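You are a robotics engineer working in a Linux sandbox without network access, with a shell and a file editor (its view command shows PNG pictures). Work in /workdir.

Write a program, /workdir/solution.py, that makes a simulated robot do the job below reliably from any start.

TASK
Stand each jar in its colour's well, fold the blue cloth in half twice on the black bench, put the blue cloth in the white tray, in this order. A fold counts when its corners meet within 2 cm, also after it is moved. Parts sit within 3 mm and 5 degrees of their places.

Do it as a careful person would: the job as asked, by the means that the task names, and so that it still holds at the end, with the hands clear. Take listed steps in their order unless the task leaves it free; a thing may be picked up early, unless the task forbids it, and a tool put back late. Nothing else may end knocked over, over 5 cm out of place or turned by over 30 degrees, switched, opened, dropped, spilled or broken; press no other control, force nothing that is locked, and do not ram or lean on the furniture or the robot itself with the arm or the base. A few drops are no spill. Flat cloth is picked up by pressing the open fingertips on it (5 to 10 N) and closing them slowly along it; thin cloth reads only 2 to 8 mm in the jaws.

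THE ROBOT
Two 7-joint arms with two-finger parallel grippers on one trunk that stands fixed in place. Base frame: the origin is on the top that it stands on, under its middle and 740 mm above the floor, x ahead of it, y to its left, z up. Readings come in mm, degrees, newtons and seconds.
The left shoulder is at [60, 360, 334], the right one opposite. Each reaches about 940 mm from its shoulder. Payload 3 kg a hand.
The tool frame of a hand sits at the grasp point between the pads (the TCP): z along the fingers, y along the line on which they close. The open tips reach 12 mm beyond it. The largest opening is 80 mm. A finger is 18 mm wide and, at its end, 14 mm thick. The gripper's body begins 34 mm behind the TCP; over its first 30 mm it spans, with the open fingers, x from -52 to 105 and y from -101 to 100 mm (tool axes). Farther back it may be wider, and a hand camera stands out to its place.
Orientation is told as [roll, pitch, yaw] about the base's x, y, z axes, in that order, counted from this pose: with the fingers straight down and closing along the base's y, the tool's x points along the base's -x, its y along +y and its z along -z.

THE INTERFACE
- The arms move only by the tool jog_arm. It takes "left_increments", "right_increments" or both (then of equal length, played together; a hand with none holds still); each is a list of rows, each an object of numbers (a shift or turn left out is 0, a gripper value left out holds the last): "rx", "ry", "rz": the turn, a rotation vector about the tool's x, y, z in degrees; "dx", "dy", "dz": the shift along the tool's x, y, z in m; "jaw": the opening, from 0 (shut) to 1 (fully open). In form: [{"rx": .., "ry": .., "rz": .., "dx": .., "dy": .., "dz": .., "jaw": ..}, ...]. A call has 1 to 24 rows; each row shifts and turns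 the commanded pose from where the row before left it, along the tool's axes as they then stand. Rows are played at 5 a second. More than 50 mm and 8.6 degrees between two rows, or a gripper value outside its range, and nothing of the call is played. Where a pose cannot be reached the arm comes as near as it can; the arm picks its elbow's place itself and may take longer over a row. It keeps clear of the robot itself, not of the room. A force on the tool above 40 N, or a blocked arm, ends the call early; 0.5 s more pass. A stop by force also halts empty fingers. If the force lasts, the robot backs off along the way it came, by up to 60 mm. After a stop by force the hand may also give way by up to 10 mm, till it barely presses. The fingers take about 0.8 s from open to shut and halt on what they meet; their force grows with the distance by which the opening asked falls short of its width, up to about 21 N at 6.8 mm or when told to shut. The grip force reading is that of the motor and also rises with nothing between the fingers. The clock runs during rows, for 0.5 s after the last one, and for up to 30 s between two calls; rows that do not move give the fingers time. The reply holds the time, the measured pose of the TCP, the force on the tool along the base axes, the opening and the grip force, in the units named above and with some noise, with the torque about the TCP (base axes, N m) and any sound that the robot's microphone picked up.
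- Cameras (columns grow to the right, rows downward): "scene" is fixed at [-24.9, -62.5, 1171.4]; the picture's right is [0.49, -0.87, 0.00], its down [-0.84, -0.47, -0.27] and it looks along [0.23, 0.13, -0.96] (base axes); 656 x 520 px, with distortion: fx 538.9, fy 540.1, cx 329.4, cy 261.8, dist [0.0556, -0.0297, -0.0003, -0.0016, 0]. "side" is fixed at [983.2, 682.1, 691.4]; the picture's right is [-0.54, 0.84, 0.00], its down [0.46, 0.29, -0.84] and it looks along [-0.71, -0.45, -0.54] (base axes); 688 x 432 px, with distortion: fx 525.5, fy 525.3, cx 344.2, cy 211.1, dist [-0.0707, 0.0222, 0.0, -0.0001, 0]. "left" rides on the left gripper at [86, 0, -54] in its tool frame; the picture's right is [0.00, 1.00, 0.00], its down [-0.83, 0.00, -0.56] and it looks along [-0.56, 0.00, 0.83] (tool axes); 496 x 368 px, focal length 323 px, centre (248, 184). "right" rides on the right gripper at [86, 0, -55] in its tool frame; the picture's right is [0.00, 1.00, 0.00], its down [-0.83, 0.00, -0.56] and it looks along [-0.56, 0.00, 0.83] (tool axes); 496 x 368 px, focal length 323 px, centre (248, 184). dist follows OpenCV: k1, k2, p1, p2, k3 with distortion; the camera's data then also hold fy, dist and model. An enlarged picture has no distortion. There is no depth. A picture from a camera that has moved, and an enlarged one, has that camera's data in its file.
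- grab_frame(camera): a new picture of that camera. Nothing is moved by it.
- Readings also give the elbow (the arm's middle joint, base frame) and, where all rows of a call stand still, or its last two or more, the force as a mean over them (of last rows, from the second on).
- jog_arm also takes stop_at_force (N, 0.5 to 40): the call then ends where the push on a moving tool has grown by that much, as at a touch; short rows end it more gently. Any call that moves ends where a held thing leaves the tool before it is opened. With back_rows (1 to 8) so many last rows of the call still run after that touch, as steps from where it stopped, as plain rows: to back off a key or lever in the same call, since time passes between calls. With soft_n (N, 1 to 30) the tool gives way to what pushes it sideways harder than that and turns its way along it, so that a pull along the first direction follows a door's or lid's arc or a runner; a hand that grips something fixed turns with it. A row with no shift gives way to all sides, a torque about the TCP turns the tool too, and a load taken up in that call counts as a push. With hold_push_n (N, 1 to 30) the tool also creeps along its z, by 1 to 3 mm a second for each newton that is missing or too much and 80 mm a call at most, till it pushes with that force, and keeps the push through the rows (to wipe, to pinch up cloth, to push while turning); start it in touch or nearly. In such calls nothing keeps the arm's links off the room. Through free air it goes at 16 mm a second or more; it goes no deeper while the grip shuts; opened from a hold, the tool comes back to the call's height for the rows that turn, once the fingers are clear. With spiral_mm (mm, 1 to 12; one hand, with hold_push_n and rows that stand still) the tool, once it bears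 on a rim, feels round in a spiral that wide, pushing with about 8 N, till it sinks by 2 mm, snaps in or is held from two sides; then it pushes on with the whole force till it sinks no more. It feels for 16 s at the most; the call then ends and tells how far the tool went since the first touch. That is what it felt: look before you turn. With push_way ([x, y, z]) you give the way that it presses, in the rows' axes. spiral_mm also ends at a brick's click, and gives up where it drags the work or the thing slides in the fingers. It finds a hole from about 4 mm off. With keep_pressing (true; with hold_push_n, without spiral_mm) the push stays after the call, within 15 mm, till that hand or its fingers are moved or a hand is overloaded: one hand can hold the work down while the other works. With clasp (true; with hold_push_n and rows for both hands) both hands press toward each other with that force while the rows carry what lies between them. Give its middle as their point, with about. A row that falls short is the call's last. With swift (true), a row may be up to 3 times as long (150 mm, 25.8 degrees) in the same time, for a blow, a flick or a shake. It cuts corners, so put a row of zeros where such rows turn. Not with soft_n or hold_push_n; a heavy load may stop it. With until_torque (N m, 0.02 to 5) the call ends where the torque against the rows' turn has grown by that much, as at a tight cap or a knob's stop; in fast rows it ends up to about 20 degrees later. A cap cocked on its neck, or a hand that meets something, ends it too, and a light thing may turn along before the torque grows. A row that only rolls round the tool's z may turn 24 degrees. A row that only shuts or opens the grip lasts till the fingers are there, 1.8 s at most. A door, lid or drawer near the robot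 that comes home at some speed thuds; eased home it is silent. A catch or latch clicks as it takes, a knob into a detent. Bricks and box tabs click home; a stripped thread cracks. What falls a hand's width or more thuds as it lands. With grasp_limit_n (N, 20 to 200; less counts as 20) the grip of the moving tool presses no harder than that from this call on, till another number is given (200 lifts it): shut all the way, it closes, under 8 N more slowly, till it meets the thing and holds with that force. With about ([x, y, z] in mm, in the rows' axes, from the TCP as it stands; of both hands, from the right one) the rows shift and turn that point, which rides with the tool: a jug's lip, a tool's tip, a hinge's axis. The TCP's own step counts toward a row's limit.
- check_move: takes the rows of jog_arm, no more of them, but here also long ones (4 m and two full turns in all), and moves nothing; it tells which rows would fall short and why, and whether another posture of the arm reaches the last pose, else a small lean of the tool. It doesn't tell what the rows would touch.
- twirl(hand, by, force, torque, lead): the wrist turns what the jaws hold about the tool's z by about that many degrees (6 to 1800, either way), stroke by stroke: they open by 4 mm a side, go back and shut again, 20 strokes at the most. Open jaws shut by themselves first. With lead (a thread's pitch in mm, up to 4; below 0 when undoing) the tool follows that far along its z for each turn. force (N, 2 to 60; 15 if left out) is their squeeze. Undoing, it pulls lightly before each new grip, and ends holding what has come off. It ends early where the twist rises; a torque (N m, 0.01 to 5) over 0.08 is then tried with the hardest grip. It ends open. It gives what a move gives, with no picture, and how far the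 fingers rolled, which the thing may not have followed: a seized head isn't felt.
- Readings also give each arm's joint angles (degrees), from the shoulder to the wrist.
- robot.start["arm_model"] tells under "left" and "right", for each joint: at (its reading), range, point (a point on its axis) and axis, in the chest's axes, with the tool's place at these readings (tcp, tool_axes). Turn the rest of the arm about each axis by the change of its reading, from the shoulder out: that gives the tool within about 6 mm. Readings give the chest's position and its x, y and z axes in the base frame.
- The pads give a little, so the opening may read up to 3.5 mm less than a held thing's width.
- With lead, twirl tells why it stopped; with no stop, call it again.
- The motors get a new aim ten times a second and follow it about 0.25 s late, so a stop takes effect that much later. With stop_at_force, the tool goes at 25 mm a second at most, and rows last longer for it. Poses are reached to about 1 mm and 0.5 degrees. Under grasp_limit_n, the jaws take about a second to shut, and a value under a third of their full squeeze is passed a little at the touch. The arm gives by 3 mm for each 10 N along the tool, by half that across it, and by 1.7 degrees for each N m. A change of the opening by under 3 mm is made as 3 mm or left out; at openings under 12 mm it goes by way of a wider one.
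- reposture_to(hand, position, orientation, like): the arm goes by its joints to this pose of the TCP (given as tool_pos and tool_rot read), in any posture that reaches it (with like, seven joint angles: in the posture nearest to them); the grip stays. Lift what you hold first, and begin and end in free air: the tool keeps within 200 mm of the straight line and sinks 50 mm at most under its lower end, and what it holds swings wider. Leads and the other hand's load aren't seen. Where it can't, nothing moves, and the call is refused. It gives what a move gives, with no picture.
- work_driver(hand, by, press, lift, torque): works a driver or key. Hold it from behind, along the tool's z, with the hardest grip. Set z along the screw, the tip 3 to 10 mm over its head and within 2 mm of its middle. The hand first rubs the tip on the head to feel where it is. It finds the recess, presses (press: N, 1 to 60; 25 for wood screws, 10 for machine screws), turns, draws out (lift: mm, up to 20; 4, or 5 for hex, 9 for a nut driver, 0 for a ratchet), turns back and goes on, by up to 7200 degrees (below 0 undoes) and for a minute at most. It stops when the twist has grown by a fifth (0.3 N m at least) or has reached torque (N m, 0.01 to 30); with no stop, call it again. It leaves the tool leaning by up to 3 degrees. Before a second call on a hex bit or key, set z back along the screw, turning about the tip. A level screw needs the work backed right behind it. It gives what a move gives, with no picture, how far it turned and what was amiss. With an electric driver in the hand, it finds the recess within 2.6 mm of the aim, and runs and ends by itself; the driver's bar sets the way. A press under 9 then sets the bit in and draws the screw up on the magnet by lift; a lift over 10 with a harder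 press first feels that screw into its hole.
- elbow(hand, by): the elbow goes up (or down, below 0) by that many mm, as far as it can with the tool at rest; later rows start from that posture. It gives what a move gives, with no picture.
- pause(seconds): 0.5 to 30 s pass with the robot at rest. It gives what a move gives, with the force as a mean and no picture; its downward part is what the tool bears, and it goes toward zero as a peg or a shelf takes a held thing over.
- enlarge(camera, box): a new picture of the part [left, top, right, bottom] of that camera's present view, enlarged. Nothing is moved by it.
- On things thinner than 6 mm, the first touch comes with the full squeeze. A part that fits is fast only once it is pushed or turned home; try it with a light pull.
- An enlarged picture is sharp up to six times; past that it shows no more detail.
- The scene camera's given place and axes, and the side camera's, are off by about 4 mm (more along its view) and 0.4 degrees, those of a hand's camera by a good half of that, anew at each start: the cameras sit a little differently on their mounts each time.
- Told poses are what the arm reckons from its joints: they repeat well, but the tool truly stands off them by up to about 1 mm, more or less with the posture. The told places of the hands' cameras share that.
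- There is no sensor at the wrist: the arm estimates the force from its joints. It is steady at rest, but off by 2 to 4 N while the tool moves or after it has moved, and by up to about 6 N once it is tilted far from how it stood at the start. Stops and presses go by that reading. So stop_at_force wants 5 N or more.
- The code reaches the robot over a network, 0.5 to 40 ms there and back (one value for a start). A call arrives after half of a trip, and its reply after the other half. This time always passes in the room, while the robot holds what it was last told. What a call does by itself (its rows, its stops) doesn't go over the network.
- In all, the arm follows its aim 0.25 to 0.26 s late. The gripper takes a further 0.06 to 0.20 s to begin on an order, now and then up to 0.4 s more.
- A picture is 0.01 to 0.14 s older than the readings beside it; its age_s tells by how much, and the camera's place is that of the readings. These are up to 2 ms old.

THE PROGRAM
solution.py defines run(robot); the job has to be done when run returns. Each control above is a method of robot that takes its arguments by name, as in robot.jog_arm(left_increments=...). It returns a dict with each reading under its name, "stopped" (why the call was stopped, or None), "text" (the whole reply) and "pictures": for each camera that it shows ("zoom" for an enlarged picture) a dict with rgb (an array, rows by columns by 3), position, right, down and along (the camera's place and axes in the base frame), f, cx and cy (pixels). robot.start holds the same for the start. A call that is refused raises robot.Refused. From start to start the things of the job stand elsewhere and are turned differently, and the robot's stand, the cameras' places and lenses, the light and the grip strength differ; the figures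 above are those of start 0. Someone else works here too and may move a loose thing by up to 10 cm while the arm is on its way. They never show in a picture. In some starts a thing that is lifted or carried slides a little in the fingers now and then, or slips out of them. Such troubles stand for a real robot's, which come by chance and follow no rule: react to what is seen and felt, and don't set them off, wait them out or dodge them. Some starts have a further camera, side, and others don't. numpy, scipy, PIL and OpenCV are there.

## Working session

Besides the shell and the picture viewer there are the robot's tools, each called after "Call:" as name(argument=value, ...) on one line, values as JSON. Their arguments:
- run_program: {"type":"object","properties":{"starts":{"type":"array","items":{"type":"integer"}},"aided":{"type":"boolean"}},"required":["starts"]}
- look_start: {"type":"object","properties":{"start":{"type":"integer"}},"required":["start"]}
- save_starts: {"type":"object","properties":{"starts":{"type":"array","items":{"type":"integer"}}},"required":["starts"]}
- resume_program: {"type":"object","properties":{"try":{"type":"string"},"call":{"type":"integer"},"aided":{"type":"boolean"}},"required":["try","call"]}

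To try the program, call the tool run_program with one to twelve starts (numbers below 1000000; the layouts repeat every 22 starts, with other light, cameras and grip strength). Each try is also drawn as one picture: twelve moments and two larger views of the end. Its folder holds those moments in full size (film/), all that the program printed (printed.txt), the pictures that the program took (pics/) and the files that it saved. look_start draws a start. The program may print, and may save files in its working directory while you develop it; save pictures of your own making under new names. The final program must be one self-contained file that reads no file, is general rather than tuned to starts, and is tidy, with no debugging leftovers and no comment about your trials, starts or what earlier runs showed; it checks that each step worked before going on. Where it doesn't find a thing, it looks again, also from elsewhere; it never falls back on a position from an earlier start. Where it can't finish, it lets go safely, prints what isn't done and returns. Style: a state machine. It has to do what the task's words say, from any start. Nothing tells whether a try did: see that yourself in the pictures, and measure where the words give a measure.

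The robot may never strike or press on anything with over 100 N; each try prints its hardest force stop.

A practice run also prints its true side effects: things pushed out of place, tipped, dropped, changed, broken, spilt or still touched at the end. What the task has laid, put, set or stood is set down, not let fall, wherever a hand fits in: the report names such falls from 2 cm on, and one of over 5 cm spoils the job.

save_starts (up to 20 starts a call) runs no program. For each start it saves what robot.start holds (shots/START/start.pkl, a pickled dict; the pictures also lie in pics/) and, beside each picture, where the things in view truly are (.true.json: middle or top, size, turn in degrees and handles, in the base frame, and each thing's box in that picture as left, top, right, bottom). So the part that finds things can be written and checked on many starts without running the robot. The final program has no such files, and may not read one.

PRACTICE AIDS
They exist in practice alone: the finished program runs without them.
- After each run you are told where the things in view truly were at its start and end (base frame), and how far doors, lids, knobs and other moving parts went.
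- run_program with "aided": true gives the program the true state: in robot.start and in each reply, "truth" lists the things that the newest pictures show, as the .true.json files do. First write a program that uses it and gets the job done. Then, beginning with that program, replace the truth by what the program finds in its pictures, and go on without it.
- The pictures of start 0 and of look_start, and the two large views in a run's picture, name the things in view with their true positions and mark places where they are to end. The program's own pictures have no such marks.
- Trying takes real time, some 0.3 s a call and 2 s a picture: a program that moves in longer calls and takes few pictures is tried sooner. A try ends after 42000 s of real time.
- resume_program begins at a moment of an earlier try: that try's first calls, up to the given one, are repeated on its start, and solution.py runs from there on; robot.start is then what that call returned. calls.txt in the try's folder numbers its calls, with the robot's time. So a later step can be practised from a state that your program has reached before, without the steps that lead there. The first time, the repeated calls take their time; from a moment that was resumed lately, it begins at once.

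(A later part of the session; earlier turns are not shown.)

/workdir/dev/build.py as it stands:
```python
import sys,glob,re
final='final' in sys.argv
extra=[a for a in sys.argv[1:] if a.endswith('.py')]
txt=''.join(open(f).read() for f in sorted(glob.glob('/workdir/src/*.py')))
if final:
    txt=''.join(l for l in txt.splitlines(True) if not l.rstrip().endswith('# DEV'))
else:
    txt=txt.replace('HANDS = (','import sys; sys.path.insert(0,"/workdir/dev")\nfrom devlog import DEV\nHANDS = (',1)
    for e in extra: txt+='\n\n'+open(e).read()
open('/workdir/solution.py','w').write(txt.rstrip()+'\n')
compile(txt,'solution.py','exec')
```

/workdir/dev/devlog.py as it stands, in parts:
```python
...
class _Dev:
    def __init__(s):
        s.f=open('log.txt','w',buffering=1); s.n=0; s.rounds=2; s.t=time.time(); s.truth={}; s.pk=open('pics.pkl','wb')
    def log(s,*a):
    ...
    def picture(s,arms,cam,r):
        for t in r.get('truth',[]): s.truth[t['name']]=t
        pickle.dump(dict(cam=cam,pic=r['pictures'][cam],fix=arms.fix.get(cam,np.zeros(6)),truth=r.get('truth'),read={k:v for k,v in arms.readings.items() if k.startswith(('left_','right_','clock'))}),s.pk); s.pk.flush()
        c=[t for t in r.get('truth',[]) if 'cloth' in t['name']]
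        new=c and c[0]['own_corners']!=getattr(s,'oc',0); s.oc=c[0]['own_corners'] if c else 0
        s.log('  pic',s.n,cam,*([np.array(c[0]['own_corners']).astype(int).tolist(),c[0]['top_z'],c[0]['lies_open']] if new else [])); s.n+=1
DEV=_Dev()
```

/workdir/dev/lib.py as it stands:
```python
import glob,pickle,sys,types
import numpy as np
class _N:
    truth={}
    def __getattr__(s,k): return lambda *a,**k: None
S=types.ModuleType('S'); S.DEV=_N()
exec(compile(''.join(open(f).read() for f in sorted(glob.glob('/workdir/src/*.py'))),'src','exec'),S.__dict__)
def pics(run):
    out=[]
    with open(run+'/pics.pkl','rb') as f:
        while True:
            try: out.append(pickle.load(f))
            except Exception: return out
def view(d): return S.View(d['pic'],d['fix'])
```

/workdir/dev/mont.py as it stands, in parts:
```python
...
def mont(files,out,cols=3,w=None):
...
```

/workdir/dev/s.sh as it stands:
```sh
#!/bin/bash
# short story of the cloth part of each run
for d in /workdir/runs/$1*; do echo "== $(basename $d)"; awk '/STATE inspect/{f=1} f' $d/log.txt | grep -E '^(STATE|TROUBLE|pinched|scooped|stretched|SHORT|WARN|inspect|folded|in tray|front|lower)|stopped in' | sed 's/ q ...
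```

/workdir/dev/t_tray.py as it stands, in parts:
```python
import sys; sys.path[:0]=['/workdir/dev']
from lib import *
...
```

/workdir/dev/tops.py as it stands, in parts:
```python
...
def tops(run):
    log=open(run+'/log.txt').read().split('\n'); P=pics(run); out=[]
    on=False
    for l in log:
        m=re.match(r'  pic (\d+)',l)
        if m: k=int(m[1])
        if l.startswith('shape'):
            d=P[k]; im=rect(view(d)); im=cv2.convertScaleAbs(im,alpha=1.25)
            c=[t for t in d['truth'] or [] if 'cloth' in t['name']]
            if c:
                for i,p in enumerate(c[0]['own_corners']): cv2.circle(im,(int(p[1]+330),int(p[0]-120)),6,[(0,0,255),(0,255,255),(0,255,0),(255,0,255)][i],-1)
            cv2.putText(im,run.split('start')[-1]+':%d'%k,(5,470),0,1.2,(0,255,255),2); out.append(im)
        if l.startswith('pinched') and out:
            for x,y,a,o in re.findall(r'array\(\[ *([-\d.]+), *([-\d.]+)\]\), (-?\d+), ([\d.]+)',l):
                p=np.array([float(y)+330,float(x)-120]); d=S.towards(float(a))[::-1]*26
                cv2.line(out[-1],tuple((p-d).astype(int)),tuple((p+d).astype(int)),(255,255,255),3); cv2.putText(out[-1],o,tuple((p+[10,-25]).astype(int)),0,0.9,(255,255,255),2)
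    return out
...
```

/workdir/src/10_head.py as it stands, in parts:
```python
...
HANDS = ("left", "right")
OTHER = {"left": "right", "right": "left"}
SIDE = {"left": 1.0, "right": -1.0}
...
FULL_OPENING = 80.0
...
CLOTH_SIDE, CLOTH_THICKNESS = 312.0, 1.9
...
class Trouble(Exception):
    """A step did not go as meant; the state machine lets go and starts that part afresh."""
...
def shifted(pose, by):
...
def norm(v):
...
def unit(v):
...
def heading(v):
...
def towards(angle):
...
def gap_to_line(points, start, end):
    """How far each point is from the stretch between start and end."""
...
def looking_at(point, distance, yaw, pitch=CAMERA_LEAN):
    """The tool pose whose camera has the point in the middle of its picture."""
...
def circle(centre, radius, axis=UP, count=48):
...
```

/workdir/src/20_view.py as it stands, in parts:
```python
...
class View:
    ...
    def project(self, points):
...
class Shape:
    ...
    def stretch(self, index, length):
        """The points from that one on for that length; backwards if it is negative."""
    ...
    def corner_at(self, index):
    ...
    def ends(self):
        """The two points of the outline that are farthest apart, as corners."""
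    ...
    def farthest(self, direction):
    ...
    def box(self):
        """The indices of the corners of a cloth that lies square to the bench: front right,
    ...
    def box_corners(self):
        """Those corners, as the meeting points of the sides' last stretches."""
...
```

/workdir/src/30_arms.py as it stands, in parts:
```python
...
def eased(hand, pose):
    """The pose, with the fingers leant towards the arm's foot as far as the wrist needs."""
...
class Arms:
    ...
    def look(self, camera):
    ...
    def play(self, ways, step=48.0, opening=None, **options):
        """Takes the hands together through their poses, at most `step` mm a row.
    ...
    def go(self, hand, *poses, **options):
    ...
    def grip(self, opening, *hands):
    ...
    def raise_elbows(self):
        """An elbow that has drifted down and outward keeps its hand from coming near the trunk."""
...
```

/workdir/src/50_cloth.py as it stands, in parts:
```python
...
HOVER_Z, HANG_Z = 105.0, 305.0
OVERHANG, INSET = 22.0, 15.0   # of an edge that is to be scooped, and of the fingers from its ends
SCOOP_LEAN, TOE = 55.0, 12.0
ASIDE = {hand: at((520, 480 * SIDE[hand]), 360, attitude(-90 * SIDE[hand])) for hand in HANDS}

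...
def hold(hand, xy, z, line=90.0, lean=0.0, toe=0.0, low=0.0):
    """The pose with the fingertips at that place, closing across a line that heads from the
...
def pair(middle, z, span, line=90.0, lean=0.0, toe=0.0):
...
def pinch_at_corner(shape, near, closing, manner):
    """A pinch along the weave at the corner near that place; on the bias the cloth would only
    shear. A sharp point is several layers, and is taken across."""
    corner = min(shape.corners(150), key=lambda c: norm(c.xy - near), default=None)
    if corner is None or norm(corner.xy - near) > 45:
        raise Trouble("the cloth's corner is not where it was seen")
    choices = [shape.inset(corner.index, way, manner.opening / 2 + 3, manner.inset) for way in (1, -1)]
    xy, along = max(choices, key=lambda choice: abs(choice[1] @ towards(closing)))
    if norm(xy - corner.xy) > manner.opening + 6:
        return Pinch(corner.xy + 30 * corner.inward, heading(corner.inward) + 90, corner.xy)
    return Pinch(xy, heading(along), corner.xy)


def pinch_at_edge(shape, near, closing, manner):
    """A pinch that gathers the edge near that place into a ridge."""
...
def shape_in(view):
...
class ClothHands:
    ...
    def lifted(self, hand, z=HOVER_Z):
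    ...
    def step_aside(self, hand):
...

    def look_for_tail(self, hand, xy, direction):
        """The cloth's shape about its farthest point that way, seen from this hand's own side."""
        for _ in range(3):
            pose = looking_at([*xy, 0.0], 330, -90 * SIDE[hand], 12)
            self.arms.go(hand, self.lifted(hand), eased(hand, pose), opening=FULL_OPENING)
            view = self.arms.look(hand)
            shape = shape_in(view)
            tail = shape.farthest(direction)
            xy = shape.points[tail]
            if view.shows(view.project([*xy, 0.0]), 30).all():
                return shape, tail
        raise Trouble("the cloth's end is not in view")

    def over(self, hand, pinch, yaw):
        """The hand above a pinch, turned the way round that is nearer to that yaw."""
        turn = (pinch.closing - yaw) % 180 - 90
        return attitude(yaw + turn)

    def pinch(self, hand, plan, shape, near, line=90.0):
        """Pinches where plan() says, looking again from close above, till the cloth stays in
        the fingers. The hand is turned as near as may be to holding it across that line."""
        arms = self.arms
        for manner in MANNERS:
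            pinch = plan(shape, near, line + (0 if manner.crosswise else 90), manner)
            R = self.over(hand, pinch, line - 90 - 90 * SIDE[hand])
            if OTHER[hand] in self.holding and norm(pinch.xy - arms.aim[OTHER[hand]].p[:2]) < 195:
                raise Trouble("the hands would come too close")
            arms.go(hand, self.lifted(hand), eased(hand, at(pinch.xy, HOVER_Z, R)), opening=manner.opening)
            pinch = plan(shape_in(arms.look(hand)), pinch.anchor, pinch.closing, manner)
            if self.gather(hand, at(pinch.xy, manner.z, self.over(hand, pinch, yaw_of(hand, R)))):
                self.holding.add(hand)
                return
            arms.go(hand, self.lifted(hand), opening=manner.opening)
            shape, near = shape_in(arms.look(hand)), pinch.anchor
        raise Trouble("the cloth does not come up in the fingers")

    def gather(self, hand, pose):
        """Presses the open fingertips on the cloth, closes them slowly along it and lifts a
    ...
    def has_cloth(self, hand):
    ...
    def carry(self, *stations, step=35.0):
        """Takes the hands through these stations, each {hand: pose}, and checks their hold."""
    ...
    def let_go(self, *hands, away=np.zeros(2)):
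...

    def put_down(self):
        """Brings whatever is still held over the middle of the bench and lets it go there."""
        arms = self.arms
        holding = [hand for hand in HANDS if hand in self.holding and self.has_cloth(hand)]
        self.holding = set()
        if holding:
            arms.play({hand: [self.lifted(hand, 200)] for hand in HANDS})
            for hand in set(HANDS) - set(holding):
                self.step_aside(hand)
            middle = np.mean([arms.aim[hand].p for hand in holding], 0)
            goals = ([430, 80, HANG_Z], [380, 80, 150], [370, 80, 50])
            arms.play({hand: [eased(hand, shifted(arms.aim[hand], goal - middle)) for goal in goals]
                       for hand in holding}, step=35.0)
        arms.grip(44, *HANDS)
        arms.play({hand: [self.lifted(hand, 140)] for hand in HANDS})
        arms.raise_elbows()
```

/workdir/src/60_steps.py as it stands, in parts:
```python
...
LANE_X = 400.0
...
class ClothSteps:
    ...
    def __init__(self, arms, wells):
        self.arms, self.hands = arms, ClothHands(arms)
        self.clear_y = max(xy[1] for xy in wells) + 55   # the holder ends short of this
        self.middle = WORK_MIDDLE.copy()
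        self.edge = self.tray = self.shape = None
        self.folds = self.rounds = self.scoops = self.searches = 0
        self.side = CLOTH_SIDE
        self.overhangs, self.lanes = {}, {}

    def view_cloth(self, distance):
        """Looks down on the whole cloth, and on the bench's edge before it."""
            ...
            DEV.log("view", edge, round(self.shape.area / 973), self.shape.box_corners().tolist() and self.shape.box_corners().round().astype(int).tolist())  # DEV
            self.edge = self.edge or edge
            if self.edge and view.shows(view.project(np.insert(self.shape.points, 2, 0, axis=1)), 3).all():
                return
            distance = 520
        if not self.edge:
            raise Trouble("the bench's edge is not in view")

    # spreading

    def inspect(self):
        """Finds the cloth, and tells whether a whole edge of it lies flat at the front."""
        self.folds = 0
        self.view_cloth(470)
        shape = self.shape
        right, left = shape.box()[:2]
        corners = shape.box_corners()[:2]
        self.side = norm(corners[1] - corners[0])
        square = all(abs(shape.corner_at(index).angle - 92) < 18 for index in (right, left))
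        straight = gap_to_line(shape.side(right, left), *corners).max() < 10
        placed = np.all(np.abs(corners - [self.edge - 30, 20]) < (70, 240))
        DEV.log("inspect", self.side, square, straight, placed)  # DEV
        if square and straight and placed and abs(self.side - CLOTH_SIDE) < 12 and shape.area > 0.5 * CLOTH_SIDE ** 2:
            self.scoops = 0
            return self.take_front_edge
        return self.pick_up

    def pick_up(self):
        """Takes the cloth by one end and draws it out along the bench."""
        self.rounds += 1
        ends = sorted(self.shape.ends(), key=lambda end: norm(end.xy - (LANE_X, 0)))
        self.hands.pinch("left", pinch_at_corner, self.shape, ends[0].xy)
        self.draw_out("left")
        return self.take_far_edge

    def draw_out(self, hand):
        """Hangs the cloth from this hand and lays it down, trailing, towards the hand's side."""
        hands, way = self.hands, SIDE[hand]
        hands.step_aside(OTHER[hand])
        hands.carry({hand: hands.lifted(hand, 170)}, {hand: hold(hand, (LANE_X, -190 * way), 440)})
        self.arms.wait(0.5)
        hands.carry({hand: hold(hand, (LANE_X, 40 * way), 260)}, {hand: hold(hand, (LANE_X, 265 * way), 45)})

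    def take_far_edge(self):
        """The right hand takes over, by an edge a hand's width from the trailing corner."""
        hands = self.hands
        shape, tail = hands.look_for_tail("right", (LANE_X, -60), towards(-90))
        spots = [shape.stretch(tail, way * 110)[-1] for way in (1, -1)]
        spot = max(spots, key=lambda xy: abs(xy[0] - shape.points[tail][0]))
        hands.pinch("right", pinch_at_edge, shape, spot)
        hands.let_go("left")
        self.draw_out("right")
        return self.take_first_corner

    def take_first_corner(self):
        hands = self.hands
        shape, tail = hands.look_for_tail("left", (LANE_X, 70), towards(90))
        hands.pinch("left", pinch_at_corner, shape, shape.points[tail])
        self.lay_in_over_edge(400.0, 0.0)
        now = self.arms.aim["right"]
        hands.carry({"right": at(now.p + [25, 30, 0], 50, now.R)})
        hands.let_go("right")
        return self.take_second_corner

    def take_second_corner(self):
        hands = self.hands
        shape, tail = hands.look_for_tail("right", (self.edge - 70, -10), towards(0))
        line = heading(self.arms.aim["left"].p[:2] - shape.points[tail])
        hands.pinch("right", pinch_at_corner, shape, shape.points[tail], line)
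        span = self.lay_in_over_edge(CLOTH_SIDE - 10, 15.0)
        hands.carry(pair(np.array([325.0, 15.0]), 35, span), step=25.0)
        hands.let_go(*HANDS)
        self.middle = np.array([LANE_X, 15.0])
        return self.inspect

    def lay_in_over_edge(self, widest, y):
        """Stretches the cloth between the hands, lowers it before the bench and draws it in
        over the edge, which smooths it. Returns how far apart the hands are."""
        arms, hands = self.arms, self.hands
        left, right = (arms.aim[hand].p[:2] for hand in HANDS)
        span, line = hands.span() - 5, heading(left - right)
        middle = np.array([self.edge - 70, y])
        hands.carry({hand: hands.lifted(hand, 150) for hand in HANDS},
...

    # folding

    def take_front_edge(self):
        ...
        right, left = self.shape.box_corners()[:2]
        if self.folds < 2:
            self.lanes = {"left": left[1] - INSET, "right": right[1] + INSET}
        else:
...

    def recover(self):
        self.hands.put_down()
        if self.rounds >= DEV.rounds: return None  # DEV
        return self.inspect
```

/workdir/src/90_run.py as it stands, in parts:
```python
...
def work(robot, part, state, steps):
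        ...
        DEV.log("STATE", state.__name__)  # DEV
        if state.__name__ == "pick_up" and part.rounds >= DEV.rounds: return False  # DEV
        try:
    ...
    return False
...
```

View /workdir/view/m.png

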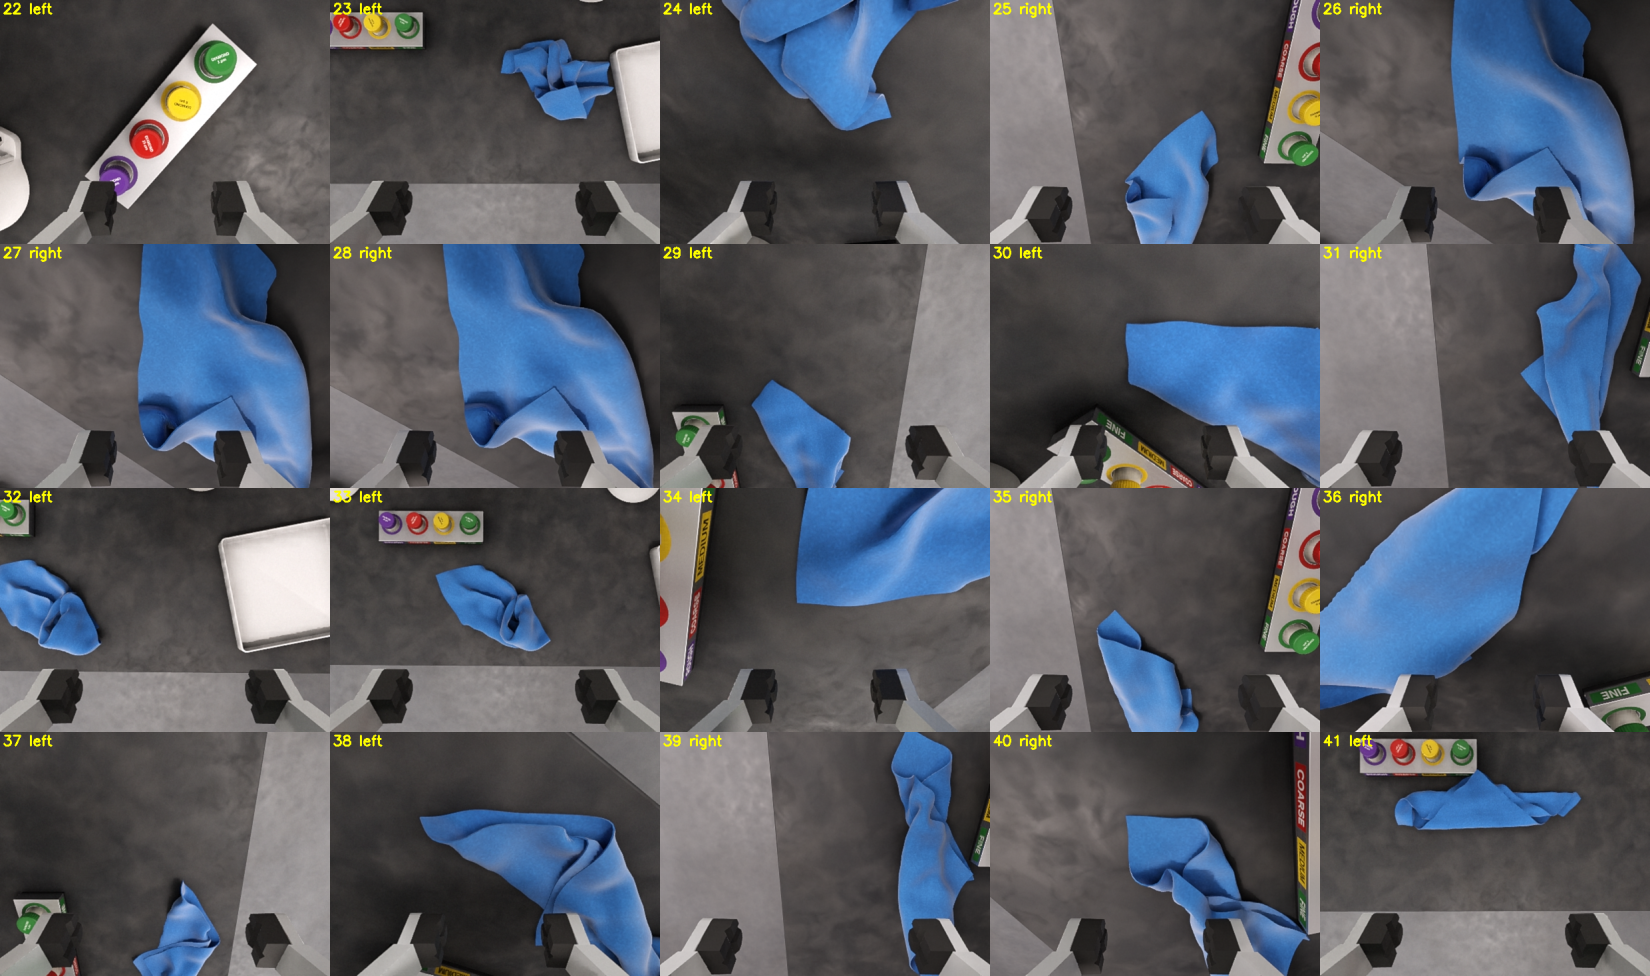

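```bash
cd /workdir && cat > dev/w.py <<'EOF'
# w.py RUNPREFIX COLS W starts [first_state] : montage of the cloth pictures of several runs, true corners drawn in
import sys; sys.path.insert(0,'/workdir/dev')
import cv2,re
from lib import *; from mont import mont
a=sys.argv[1:]; ims=[]
for s in a[3].split(','):
    d=glob.glob(f'/workdir/runs/{a[0]}_start{s}')[0]; P=pics(d); txt=open(d+'/log.txt').read()
    i=txt.find('STATE inspect'); first=int(re.search(r'  pic (\d+)',txt[max(i,0):]).group(1))
    lo,hi=(int(a[4]),int(a[5])) if len(a)>5 else (0,99)
    for k in range(first+lo,min(len(P),first+hi)):
        p=P[k]; im=p['pic']['rgb'][...,::-1].copy(); v=view(p)
        for t in p['truth'] or []:
            if 'cloth' in t['name']:
                for j,c in enumerate(v.project(np.array(t['own_corners']))):
                    if abs(c).max()<2000:
                        cv2.circle(im,tuple(map(int,c)),4,(0,0,255),-1); cv2.putText(im,str(j),(int(c[0])+5,int(c[1])-3),0,0.6,(0,255,255),2)
        cv2.putText(im,f"s{s} {k} {p['cam']}",(4,20),0,0.7,(0,255,0),2); ims.append(im)
mont(ims,'/workdir/view/m.png',int(a[1]),int(a[2]))
EOF
python3 dev/w.py 030 6 300 5,6,9,10
```

```text
(no output)
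```

View /workdir/view/m.png

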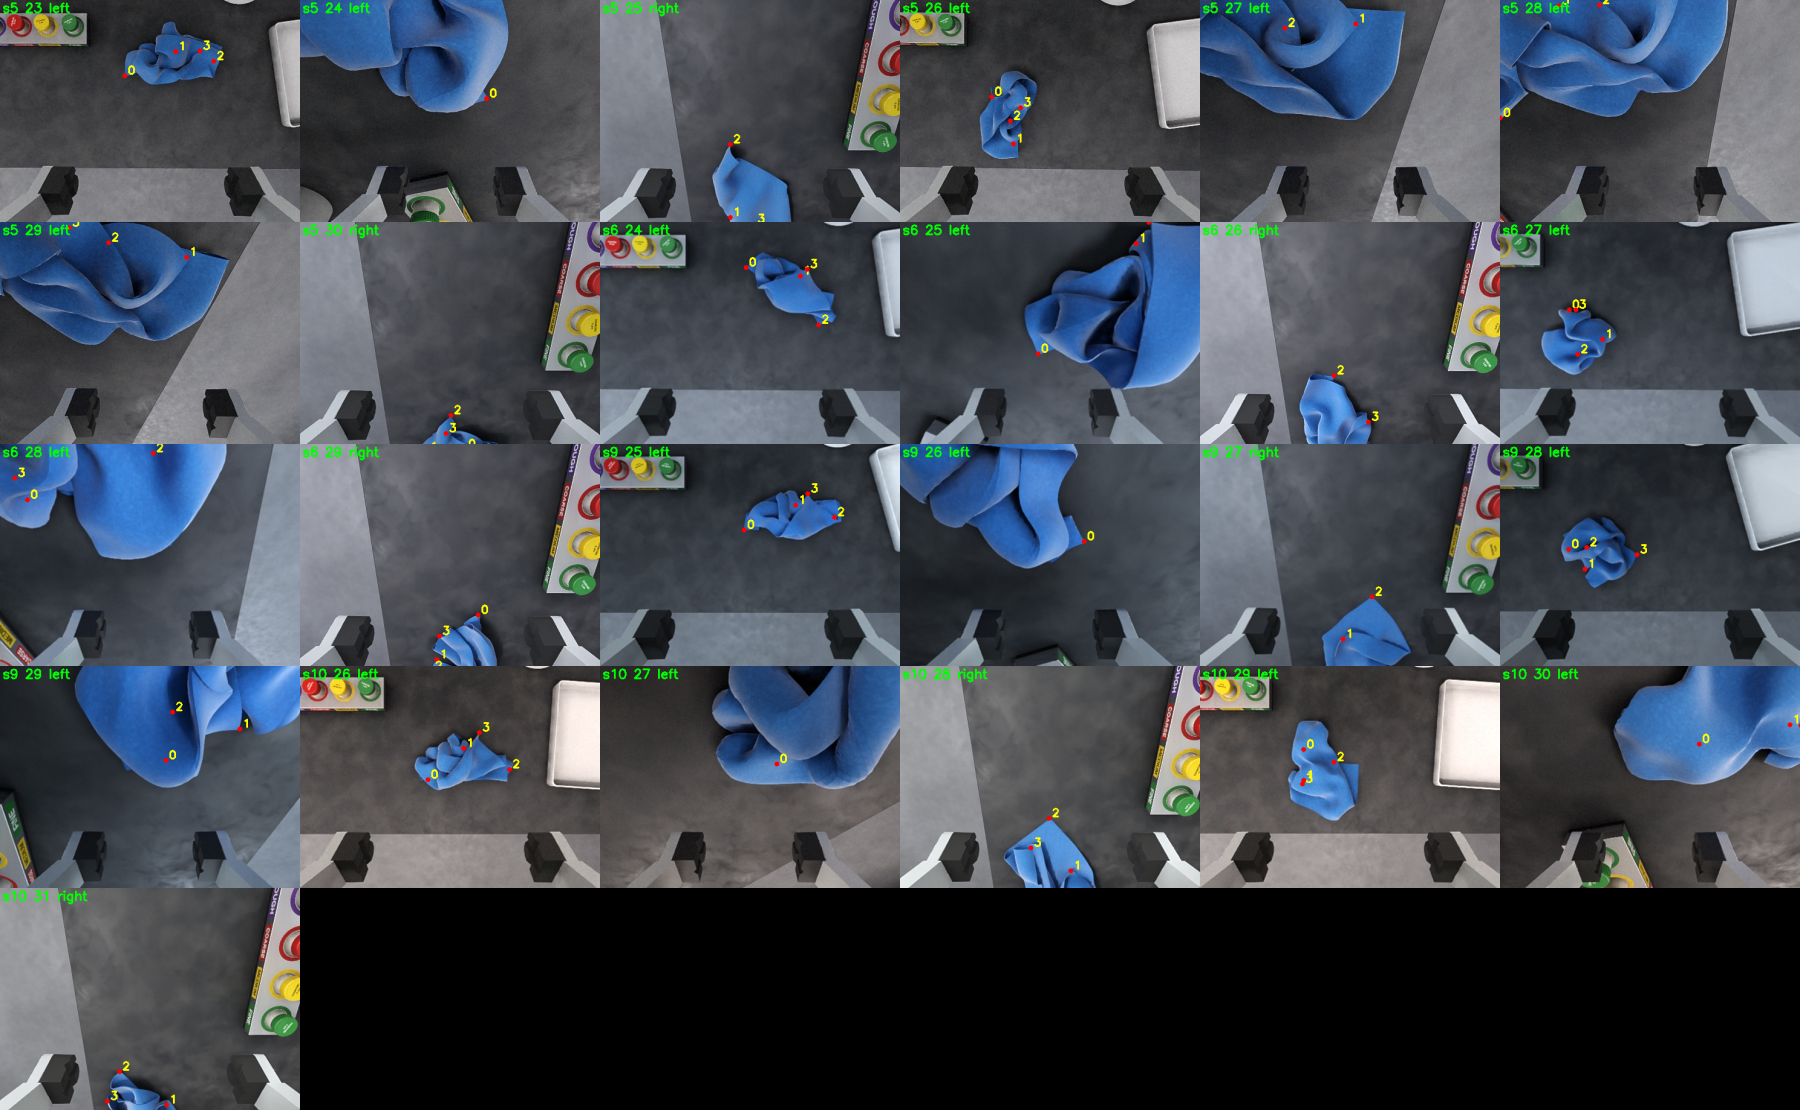

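```bash
cd /workdir && python3 dev/w.py 030 6 300 1,3,7 2 14
```

```text
(no output)
```

View /workdir/view/m.png

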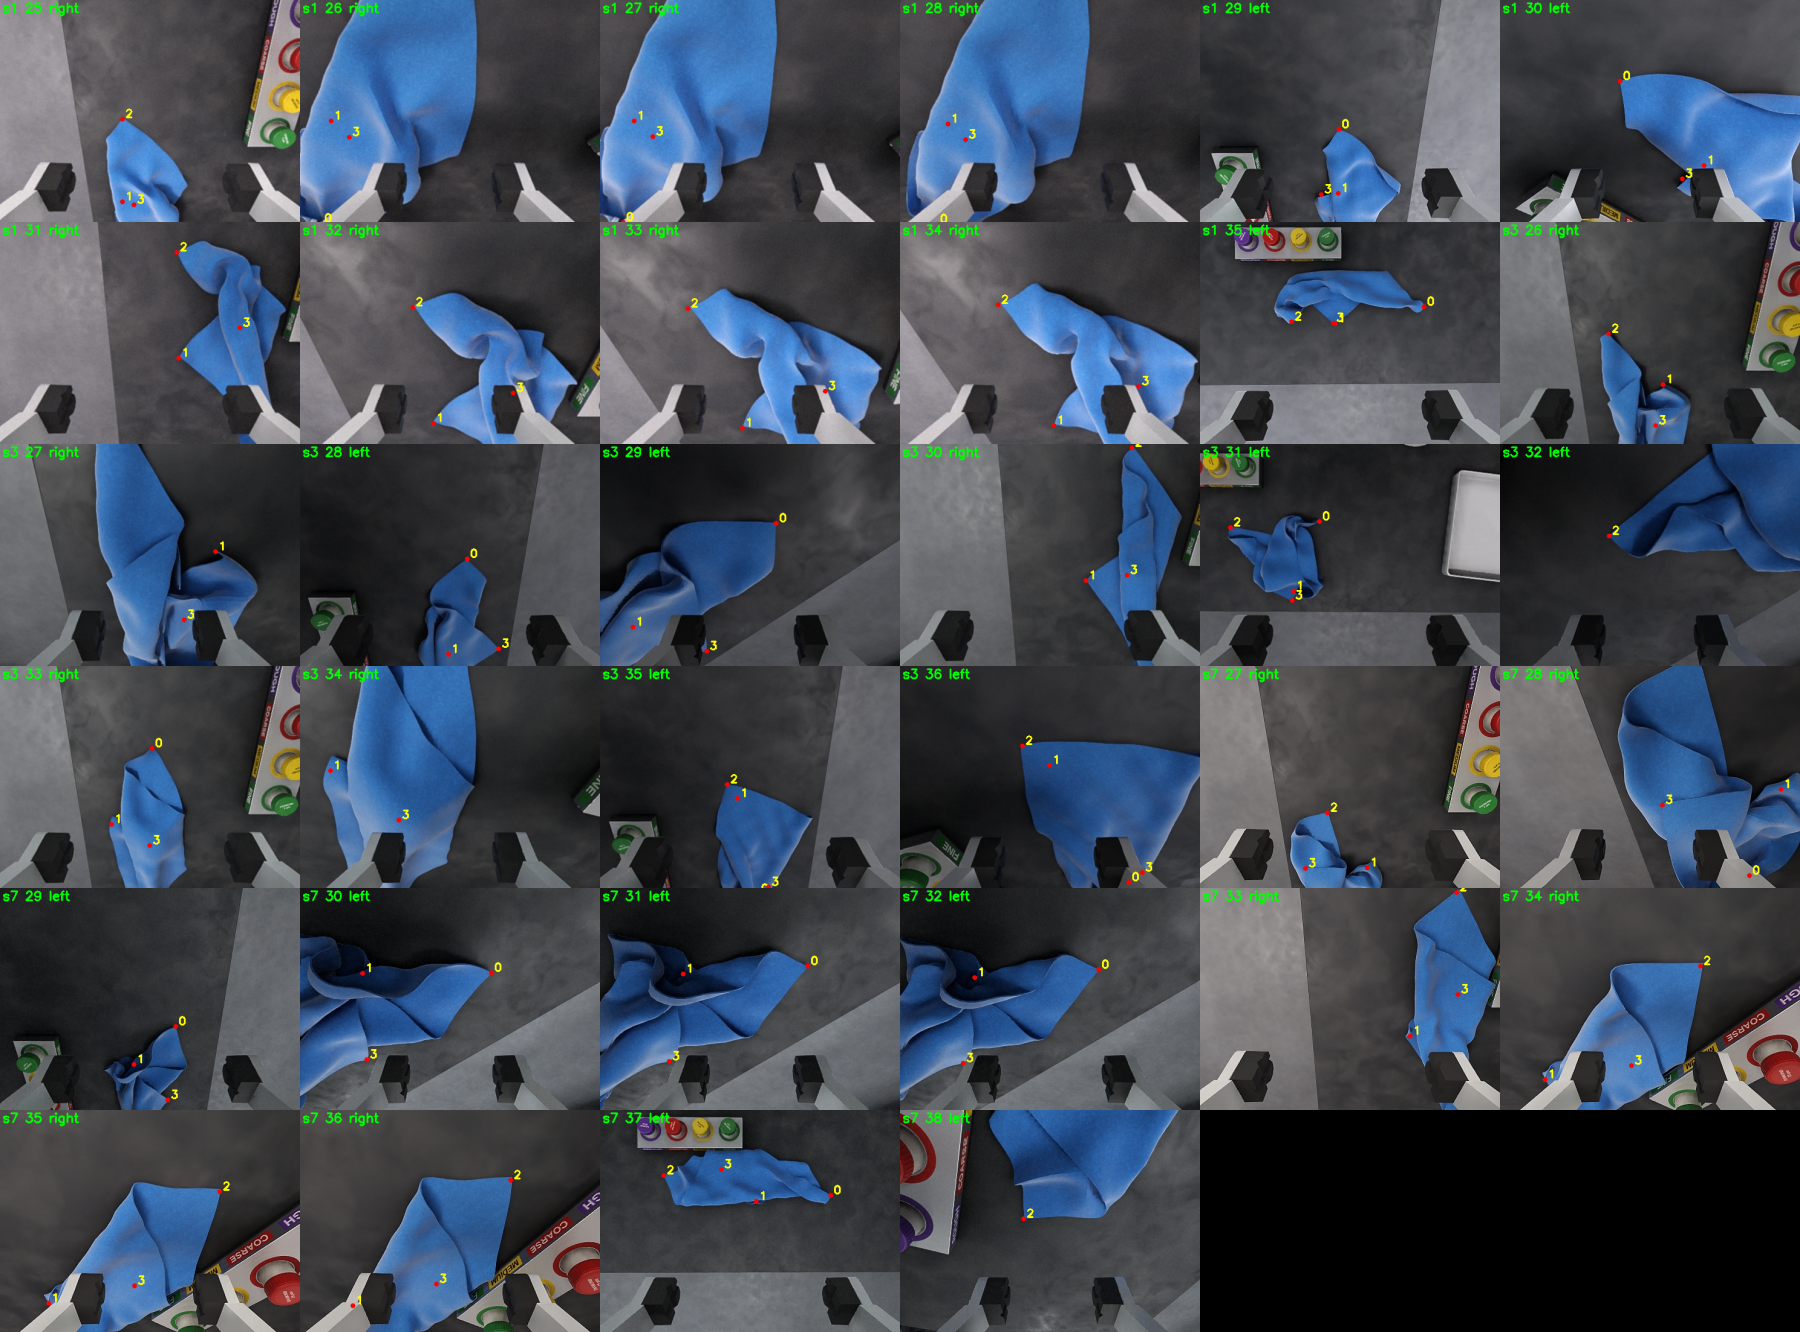

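```bash
cd /workdir && for d in runs/030_start{0,1,5,7}; do python3 - $d <<'EOF'
import sys,re,collections
T=collections.OrderedDict(); st=None; last=0
for l in open(sys.argv[1]+'/log.txt'):
    if l.startswith('STATE'): 
        st=l.split()[1]
        if 'jar' in st or st in('survey','calibrate'): st='jars'
    m=re.match(r'  t([\d.]+) \((\d+)s\)',l)
    if m:
        a=T.setdefault(st,[0,0]); a[0]+=float(m[1])-last; last=float(m[1]); a[1]+=int(m[2])
print({k:(round(v[0]),v[1]) for k,v in T.items()})
EOF
done; awk '/STATE take_first_corner/{f=1} f' runs/030_start1/log.txt | sed 's/ q\[[^]]*\]//g' | cut -c1-150 | head -42
```

```text
{'jars': (78, 264), 'inspect': (20, 51), 'pick_up': (50, 368), 'take_far_edge': (77, 787), 'take_first_corner': (68, 795), 'take_second_corner': (34, 364), 'recover': (11, 101)}
{'jars': (82, 272), 'inspect': (14, 31), 'pick_up': (28, 190), 'take_far_edge': (41, 392), 'take_first_corner': (30, 311), 'take_second_corner': (41, 455), 'recover': (2, 5)}
{'jars': (77, 277), 'inspect': (10, 26), 'pick_up': (62, 539), 'take_far_edge': (7, 66), 'recover': (24, 226)}
{'jars': (89, 293), 'inspect': (14, 37), 'pick_up': (45, 365), 'take_far_edge': (62, 573), 'take_first_corner': (89, 957), 'take_second_corner': (48, 498), 'recover': (11, 104)}
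STATE take_first_corner
  t161.3 (25s) L [400,121,236][0,12,-90] F[1,0,2] o79.8 R [399,-265,58][0,0,90] F[0,0,2] o2.9 
  pic 29 left [[383, 32, 1], [379, -116, 1], [459, -308, 1], [344, -119, 1]] 62.0 0.37
  t163.8 (26s) L [395,9,106][0,0,-131] F[0,0,2] o45.8 R [399,-265,58][0,0,90] F[0,0,2] o2.9 
  pic 30 left
  t164.9 (11s) L [395,9,35][0,0,-132] F[0,0,2] o45.8 R [399,-265,58][0,0,90] F[0,0,2] o2.9 
  t166.4 (13s) L [395,8,14][0,0,-132] F[0,0,4] o45.8 R [399,-265,58][0,0,90] F[0,0,2] o2.9 
  t167.2 (8s) L [395,8,14][0,0,-132] F[0,0,5] o45.8 R [399,-265,58][0,0,90] F[0,0,2] o2.9 
  t171.1 (43s) L [395,8,14][0,0,-132] F[1,0,5] o2.3 R [399,-265,58][0,0,90] F[0,0,2] o2.9 
  t172.1 (12s) L [395,9,39][0,0,-132] F[1,-1,1] o2.3 R [399,-265,58][0,0,90] F[0,0,2] o2.9 
pinched left [394.7   8.3  12.3] -132 2.3 2.3
  t176.0 (43s) L [460,134,317][0,0,-90] F[1,0,0] o2.1 R [459,-134,317][0,0,90] F[0,0,1] o2.9 
  t178.3 (26s) L [460,166,317][0,0,-90] F[0,-3,1] o2.1 R [458,-166,318][0,0,90] F[1,4,0] o2.7 stopped in row 9 (left hand): the force on the tool chan
stretched 268.39077432408584 331.20182668578383
  t179.8 (13s) L [460,163,317][0,0,-90] F[1,-1,1] o2.1 R [460,-162,316][0,0,90] F[1,3,1] o2.7 
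  t184.1 (51s) L [299,161,153][0,0,-90] F[1,-2,1] o2.1 R [300,-161,151][0,0,90] F[2,2,0] o2.7 
  t185.5 (16s) L [300,161,153][0,0,-90] F[1,-1,1] o2.1 R [324,-132,50][0,0,90] F[0,1,3] o2.7 
  t186.6 (12s) L [300,161,153][0,0,-90] F[1,0,1] o2.1 R [324,-132,49][0,0,90] F[0,0,2] o44.3 
  t187.7 (12s) L [300,161,153][0,0,-90] F[0,0,1] o2.1 R [325,-132,140][0,0,90] F[1,0,-1] o44.3 
STATE take_second_corner
  t189.8 (18s) L [300,161,153][0,0,-90] F[0,0,1] o2.1 R [460,-62,234][0,12,90] F[2,0,0] o80.0 
  pic 31 right [[293, 187, 124], [408, 34, 10], [418, -135, 1], [307, -17, 1]] 155.0 0.33
  t192.0 (19s) L [300,161,153][0,0,-90] F[0,0,1] o2.1 R [385,-129,105][0,0,90] F[1,0,0] o46.0 
  pic 32 right
  t193.1 (13s) L [300,161,153][0,0,-90] F[0,0,1] o2.1 R [380,-128,34][0,0,82] F[1,1,1] o46.0 
  t194.7 (16s) L [300,161,153][0,0,-90] F[0,0,1] o2.1 R [381,-127,14][0,0,82] F[1,0,9] o46.2 
  t195.4 (9s) L [300,161,153][0,0,-90] F[1,0,1] o2.1 R [381,-127,14][0,0,82] F[1,0,8] o46.2 
  t200.5 (62s) L [300,161,153][0,0,-90] F[1,0,1] o2.1 R [381,-127,14][0,0,82] F[1,2,5] o0.0 
  t201.4 (11s) L [300,161,153][0,0,-90] F[0,0,1] o2.1 R [381,-127,38][0,0,82] F[1,1,0] o0.0 
pinched right [ 379.6 -127.2   12.3] 82 0.0 0.0
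  t202.3 (9s) L [300,161,153][0,0,-90] F[0,1,1] o2.1 R [379,-127,105][0,0,82] F[0,1,0] o46.4 
  pic 33 right [[293, 187, 124], [414, 46, 10], [434, -139, 1], [305, -13, 6]] 155.0 0.35
  t203.5 (12s) L [300,161,153][0,0,-90] F[0,1,1] o2.1 R [391,-123,105][0,0,80] F[0,0,0] o56.5 
  pic 34 right [[293, 187, 124], [414, 46, 9], [434, -139, 1], [305, -13, 6]] 155.0 0.35
  t204.5 (11s) L [300,161,153][0,0,-90] F[0,0,1] o2.1 R [391,-122,34][0,0,79] F[0,0,1] o56.5 
  t206.4 (20s) L [300,161,153][0,0,-90] F[0,0,1] o2.1 R [391,-122,15][0,0,79] F[0,2,4] o53.5 stopped in row 5 (right hand): the force on the tool chan
  t207.1 (8s) L [300,161,153][0,0,-90] F[0,0,1] o2.1 R [391,-122,15][0,0,79] F[2,2,7] o56.5 
  t213.3 (72s) L [300,161,153][0,0,-90] F[0,0,1] o2.1 R [390,-122,15][0,0,78] F[1,1,7] o3.6 
  t214.2 (12s) L [300,161,153][0,0,-90] F[0,0,1] o2.1 R [390,-123,39][0,0,78] F[1,0,0] o3.4 
pinched right [ 389.9 -122.6   13.8] 79 3.6 3.4
  t217.3 (39s) L [461,162,317][0,0,-90] F[0,-1,1] o2.1 R [458,-132,317][0,0,90] F[-1,0,0] o3.4 
  t218.1 (9s) L [460,165,317][0,0,-90] F[0,-1,1] o2.1 R [459,-135,317][0,0,90] F[0,1,-1] o3.4 
```

```bash
cd /workdir && python3 - <<'EOF'
p='src/60_steps.py'; s=open(p).read()
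a=s.index("    # spreading"); b=s.index("    # folding")
new='''    # spreading

    def has_front_edge(self, shape):
        """Whether a whole edge of the cloth lies flat and square at its front."""
        right, left = shape.box()[:2]
        corners = shape.box_corners()[:2]
        side = corners[1] - corners[0]
        square = all(abs(shape.corner_at(index).angle - 92) < 18 for index in (right, left))
        straight = gap_to_line(shape.side(right, left), *corners).max() < 10
        placed = np.all(np.abs(corners - [self.edge - 35, 20]) < (70, 240))
        DEV.log("inspect", norm(side), square, straight, placed, round(shape.area / 973))  # DEV
        return (square and straight and placed and abs(norm(side) - CLOTH_SIDE) < 12
                and shape.area > 0.45 * CLOTH_SIDE ** 2)

    def inspect(self):
        self.folds = self.scoops = 0
        self.view_cloth(470)
        return self.take_front_edge if self.has_front_edge(self.shape) else self.pick_up

    def pick_up(self):
        """Takes the cloth by the end that is easiest to reach."""
        end = min(self.shape.ends(), key=lambda end: norm(end.xy - (LANE_X, 0)))
        self.keeper = "left" if end.xy[1] > -60 else "right"
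        self.hands.step_aside(OTHER[self.keeper])
        self.hands.pinch(self.keeper, pinch_at_corner, self.shape, end.xy)
        return self.draw_out

    def draw_out(self):
        """Hangs the cloth from one hand and lays it down, trailing, towards that hand's side."""
        hands, hand, way = self.hands, self.keeper, SIDE[self.keeper]
        self.rounds += 1
        self.lays = 0
        hands.step_aside(OTHER[hand])
        hands.carry({hand: hands.lifted(hand, 170)}, {hand: hold(hand, (LANE_X, -170 * way), 420)})
        DEV.snap(self.arms)  # DEV
        hands.carry({hand: hold(hand, (LANE_X, 40 * way), 250)}, {hand: hold(hand, (LANE_X, 265 * way), 45)})
        return self.take_tail

    def take_tail(self):
        """The trailing end is a corner. If the cloth trails short it does not hang by a corner
        yet, and the free hand takes over by that one; else it takes an edge beside it."""
        hands, keeper, free = self.hands, self.keeper, OTHER[self.keeper]
        shape = hands.look_from_side(free, (LANE_X, 30 * SIDE[free]), 340)
        tail = shape.farthest(towards(90 * SIDE[free]))
        held, tip = self.arms.aim[keeper].p[:2], shape.points[tail]
        DEV.log("trails", norm(tip - held))  # DEV
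        if norm(tip - held) < 300:
            hands.let_go(keeper)
            hands.step_aside(keeper)
            self.keeper = free
            hands.pinch(free, pinch_at_corner, shape, tip)
            return self.draw_out
        spots = np.array([shape.stretch(tail, way * 110)[-1] for way in (1, -1)])
        hands.pinch(free, pinch_at_edge, shape, spots[gap_to_line(spots, held, tip).argmax()])
        return self.lay_in

    def lay_in(self):
        """Stretches the cloth between the hands, lowers it before the bench and draws it in
        over the edge, which smooths it and leaves its farthest corner trailing."""
        arms, hands = self.arms, self.hands
        self.lays += 1
        left, right = (arms.aim[hand].p[:2] for hand in HANDS)
        span, line = hands.span() - 5, heading(left - right)
        middle = np.array([self.edge - 75, 15.0])
        hands.carry({hand: hands.lifted(hand, 150) for hand in HANDS},
                    pair((middle + (left + right) / 2) / 2, 230, span, (line + 90) / 2),
                    pair(middle, HANG_Z, span))
        arms.raise_elbows()
        arms.play({hand: [pose] for hand, pose in pair(middle, HANG_Z, 400).items()}, step=5.0, stop_at_force=5)
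        DEV.log("stretched", span, hands.span())  # DEV
        span = max(hands.span() - 9, HANDS_APART)
        hands.carry(pair(middle, HANG_Z, span))
        DEV.snap(arms)  # DEV
        stations = ((41, HANG_Z), (41, 130), (-114, 120), (-235, 100))
        hands.carry(*[pair(np.array([self.edge + x, 15.0]), z, span) for x, z in stations], step=32.0)
        hands.carry(pair(np.array([self.edge - 230, 15.0 + 20 * SIDE[self.keeper]]), 40, span), step=25.0)
        hands.let_go(OTHER[self.keeper])
        return self.take_neighbour

    def take_neighbour(self):
        """The corner that trails is a neighbour of the one that is held."""
        hands, keeper, free = self.hands, self.keeper, OTHER[self.keeper]
        shape = hands.look_from_side(free, (self.edge - 110, 15.0), 400)
        if self.has_front_edge(shape):
            hands.let_go(keeper)
            self.middle = shape.middle
            return self.inspect
        held = self.arms.aim[keeper].p[:2]
        tip = shape.points[shape.farthest(towards(15 * SIDE[keeper]))]
        DEV.log("neighbour", tip, norm(tip - held))  # DEV
        if self.lays > 2 or norm(tip - held) > CLOTH_SIDE + 10 or tip[0] < held[0] + 50:
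            return self.draw_out
        hands.pinch(free, pinch_at_corner, shape, tip, heading(SIDE[keeper] * (held - tip)))
        return self.lay_in

'''
s=s[:a]+new+s[b:]
s=s.replace("self.folds = self.rounds = self.scoops = self.searches = 0","self.folds = self.rounds = self.lays = self.scoops = self.searches = 0\n        self.keeper = \"left\"                              # the hand that keeps hold of a corner")
s=s.replace('''        if self.folds < 2:
            self.lanes''','''        if self.folds == 0:
            self.side = norm(left - right)
        if self.folds < 2:
            self.lanes''')
a=s.index("    def recover(self):")
s=s[:a]+'''    def recover(self):
        """Cloth that is still held is drawn out afresh from one hand; else it is looked for."""
        arms, hands = self.arms, self.hands
        held = [hand for hand in (self.keeper, OTHER[self.keeper])
                if hand in hands.holding and hands.has_cloth(hand)]
        hands.holding = set(held[:1])
        free = [hand for hand in HANDS if hand not in hands.holding]
        arms.grip(44, *free)
        arms.play({hand: [hands.lifted(hand, 140)] for hand in free})
        arms.raise_elbows()
        if not held:
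            return self.inspect
        self.keeper = held[0]
        return self.draw_out


'''
open(p,'w').write(s)

p='src/50_cloth.py'; s=open(p).read()
s=s.replace("SCOOP_LEAN, TOE = 55.0, 12.0","SCOOP_LEAN, TOE = 55.0, 12.0\nHANDS_APART = 200.0            # the least distance between the hands")
s=s.replace('''        raise Trouble("the cloth's corner is not where it was seen")
''','''        return pinch_at_edge(shape, near, closing, manner)
''')
a=s.index("    def look_for_tail("); b=s.index("    def over(")
s=s[:a]+'''    def look_from_side(self, hand, xy, distance):
        """The cloth's shape about that place, seen from above and from this hand's own side."""
        pose = looking_at([*xy, 0.0], distance, -90 * SIDE[hand], 18)
        self.arms.go(hand, self.lifted(hand), eased(hand, pose), opening=FULL_OPENING)
        return shape_in(self.arms.look(hand))

    def make_room(self, hand, xy):
        """Draws a hand that holds the cloth away from where the other one is to pinch."""
        now = self.arms.aim[hand]
        away = now.p[:2] - xy
        if norm(away) < HANDS_APART + 10:
            way = unit(unit(away) + [0, 2 * SIDE[hand]])
            self.carry({hand: shifted(now, [*(HANDS_APART + 25 - norm(away)) * way, 0])})

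'''+s[b:]
s=s.replace('''            if OTHER[hand] in self.holding and norm(pinch.xy - arms.aim[OTHER[hand]].p[:2]) < 195:
                raise Trouble("the hands would come too close")
''','''            if OTHER[hand] in self.holding:
                self.make_room(OTHER[hand], pinch.xy)
''')
s=s.replace('''            if self.gather(hand,''','''            if norm(pinch.xy - arms.aim[OTHER[hand]].p[:2]) < HANDS_APART - 10:
                raise Trouble("the hands would come too close")
            if self.gather(hand,''')
a=s.index("    def put_down(")
s=s[:a].rstrip()+"\n\n\n"
open(p,'w').write(s)

p='src/90_run.py'; s=open(p).read()
s=s.replace('if state.__name__ == "pick_up" and part.rounds >= DEV.rounds: return False','if state.__name__ in ("pick_up", "draw_out", "take_neighbour", "take_tail") and part.arms.readings["clock"] > DEV.limit: return False')
open(p,'w').write(s)

p='dev/devlog.py'; s=open(p).read()
s=s.replace("s.rounds=2;","s.limit=290;")
s=s.replace("DEV=_Dev()",'''    def snap(s,arms):
        cam='side' if 'side' in arms.robot.start['pictures'] else 'scene'
        s.picture(arms,cam,arms.robot.grab_frame(camera=cam))
DEV=_Dev()''')
open(p,'w').write(s)
EOF
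sed -i 's/inspect|folded/inspect|trails|neighbour|folded/; s/^for d/for d/' dev/s.sh; sed -i "s/s\/the force on the tool\/\/'/s\/the force on the tool changed.*\/touch\/; s\/the force on the tool\/\/; s\/(the readings.*\/\/; s\/; the commanded.*\/\/; s\/\\\\(WARN posture [a-z]* [-0-9]*\\\\).*\/\\\\1\/'/" dev/s.sh; dev/s.sh 030_start7 | head -8; python3 dev/build.py; python3 -c "
import pickle; d=pickle.load(open('shots/0/start.pkl','rb')); print(d['pictures'].keys())"
```

```text
== 030_start7
 >inspect inspect 263.9 True False False
>pick_up t103.7 STOP 5 (left hand): touch pinched left [289.3 141.3 13.1] -83 3.6 2.9
>take_far_edge pinched right [486.3 81.5 12.3] 83 3.2 3.2
>take_first_corner pinched left [430.2 -15.7 12.3] -43 0.0 0.0 t173.0 STOP 5 (left hand): touch pinched left [433.1 -6.8 14.6] -42 7.8 1.8 t197.3 STOP 13 (right hand): touch stretched 253.1 354.7
>take_second_corner pinched right [ 340.8 -127.1 12.3] 129 0.0 0.0 t224.3 STOP 1 (right hand): passed its limit at 40 N t224.9 STOP 1 (right hand): passed its limit at 40 N t226.1 STOP 1 (right hand): passed its limit at
>inspect inspect 397.6 False False False
>pick_up pinched left [ 312.3 -163.1 12.3] -71 2.3 2.2
dict_keys(['scene', 'right', 'left', 'side'])
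```

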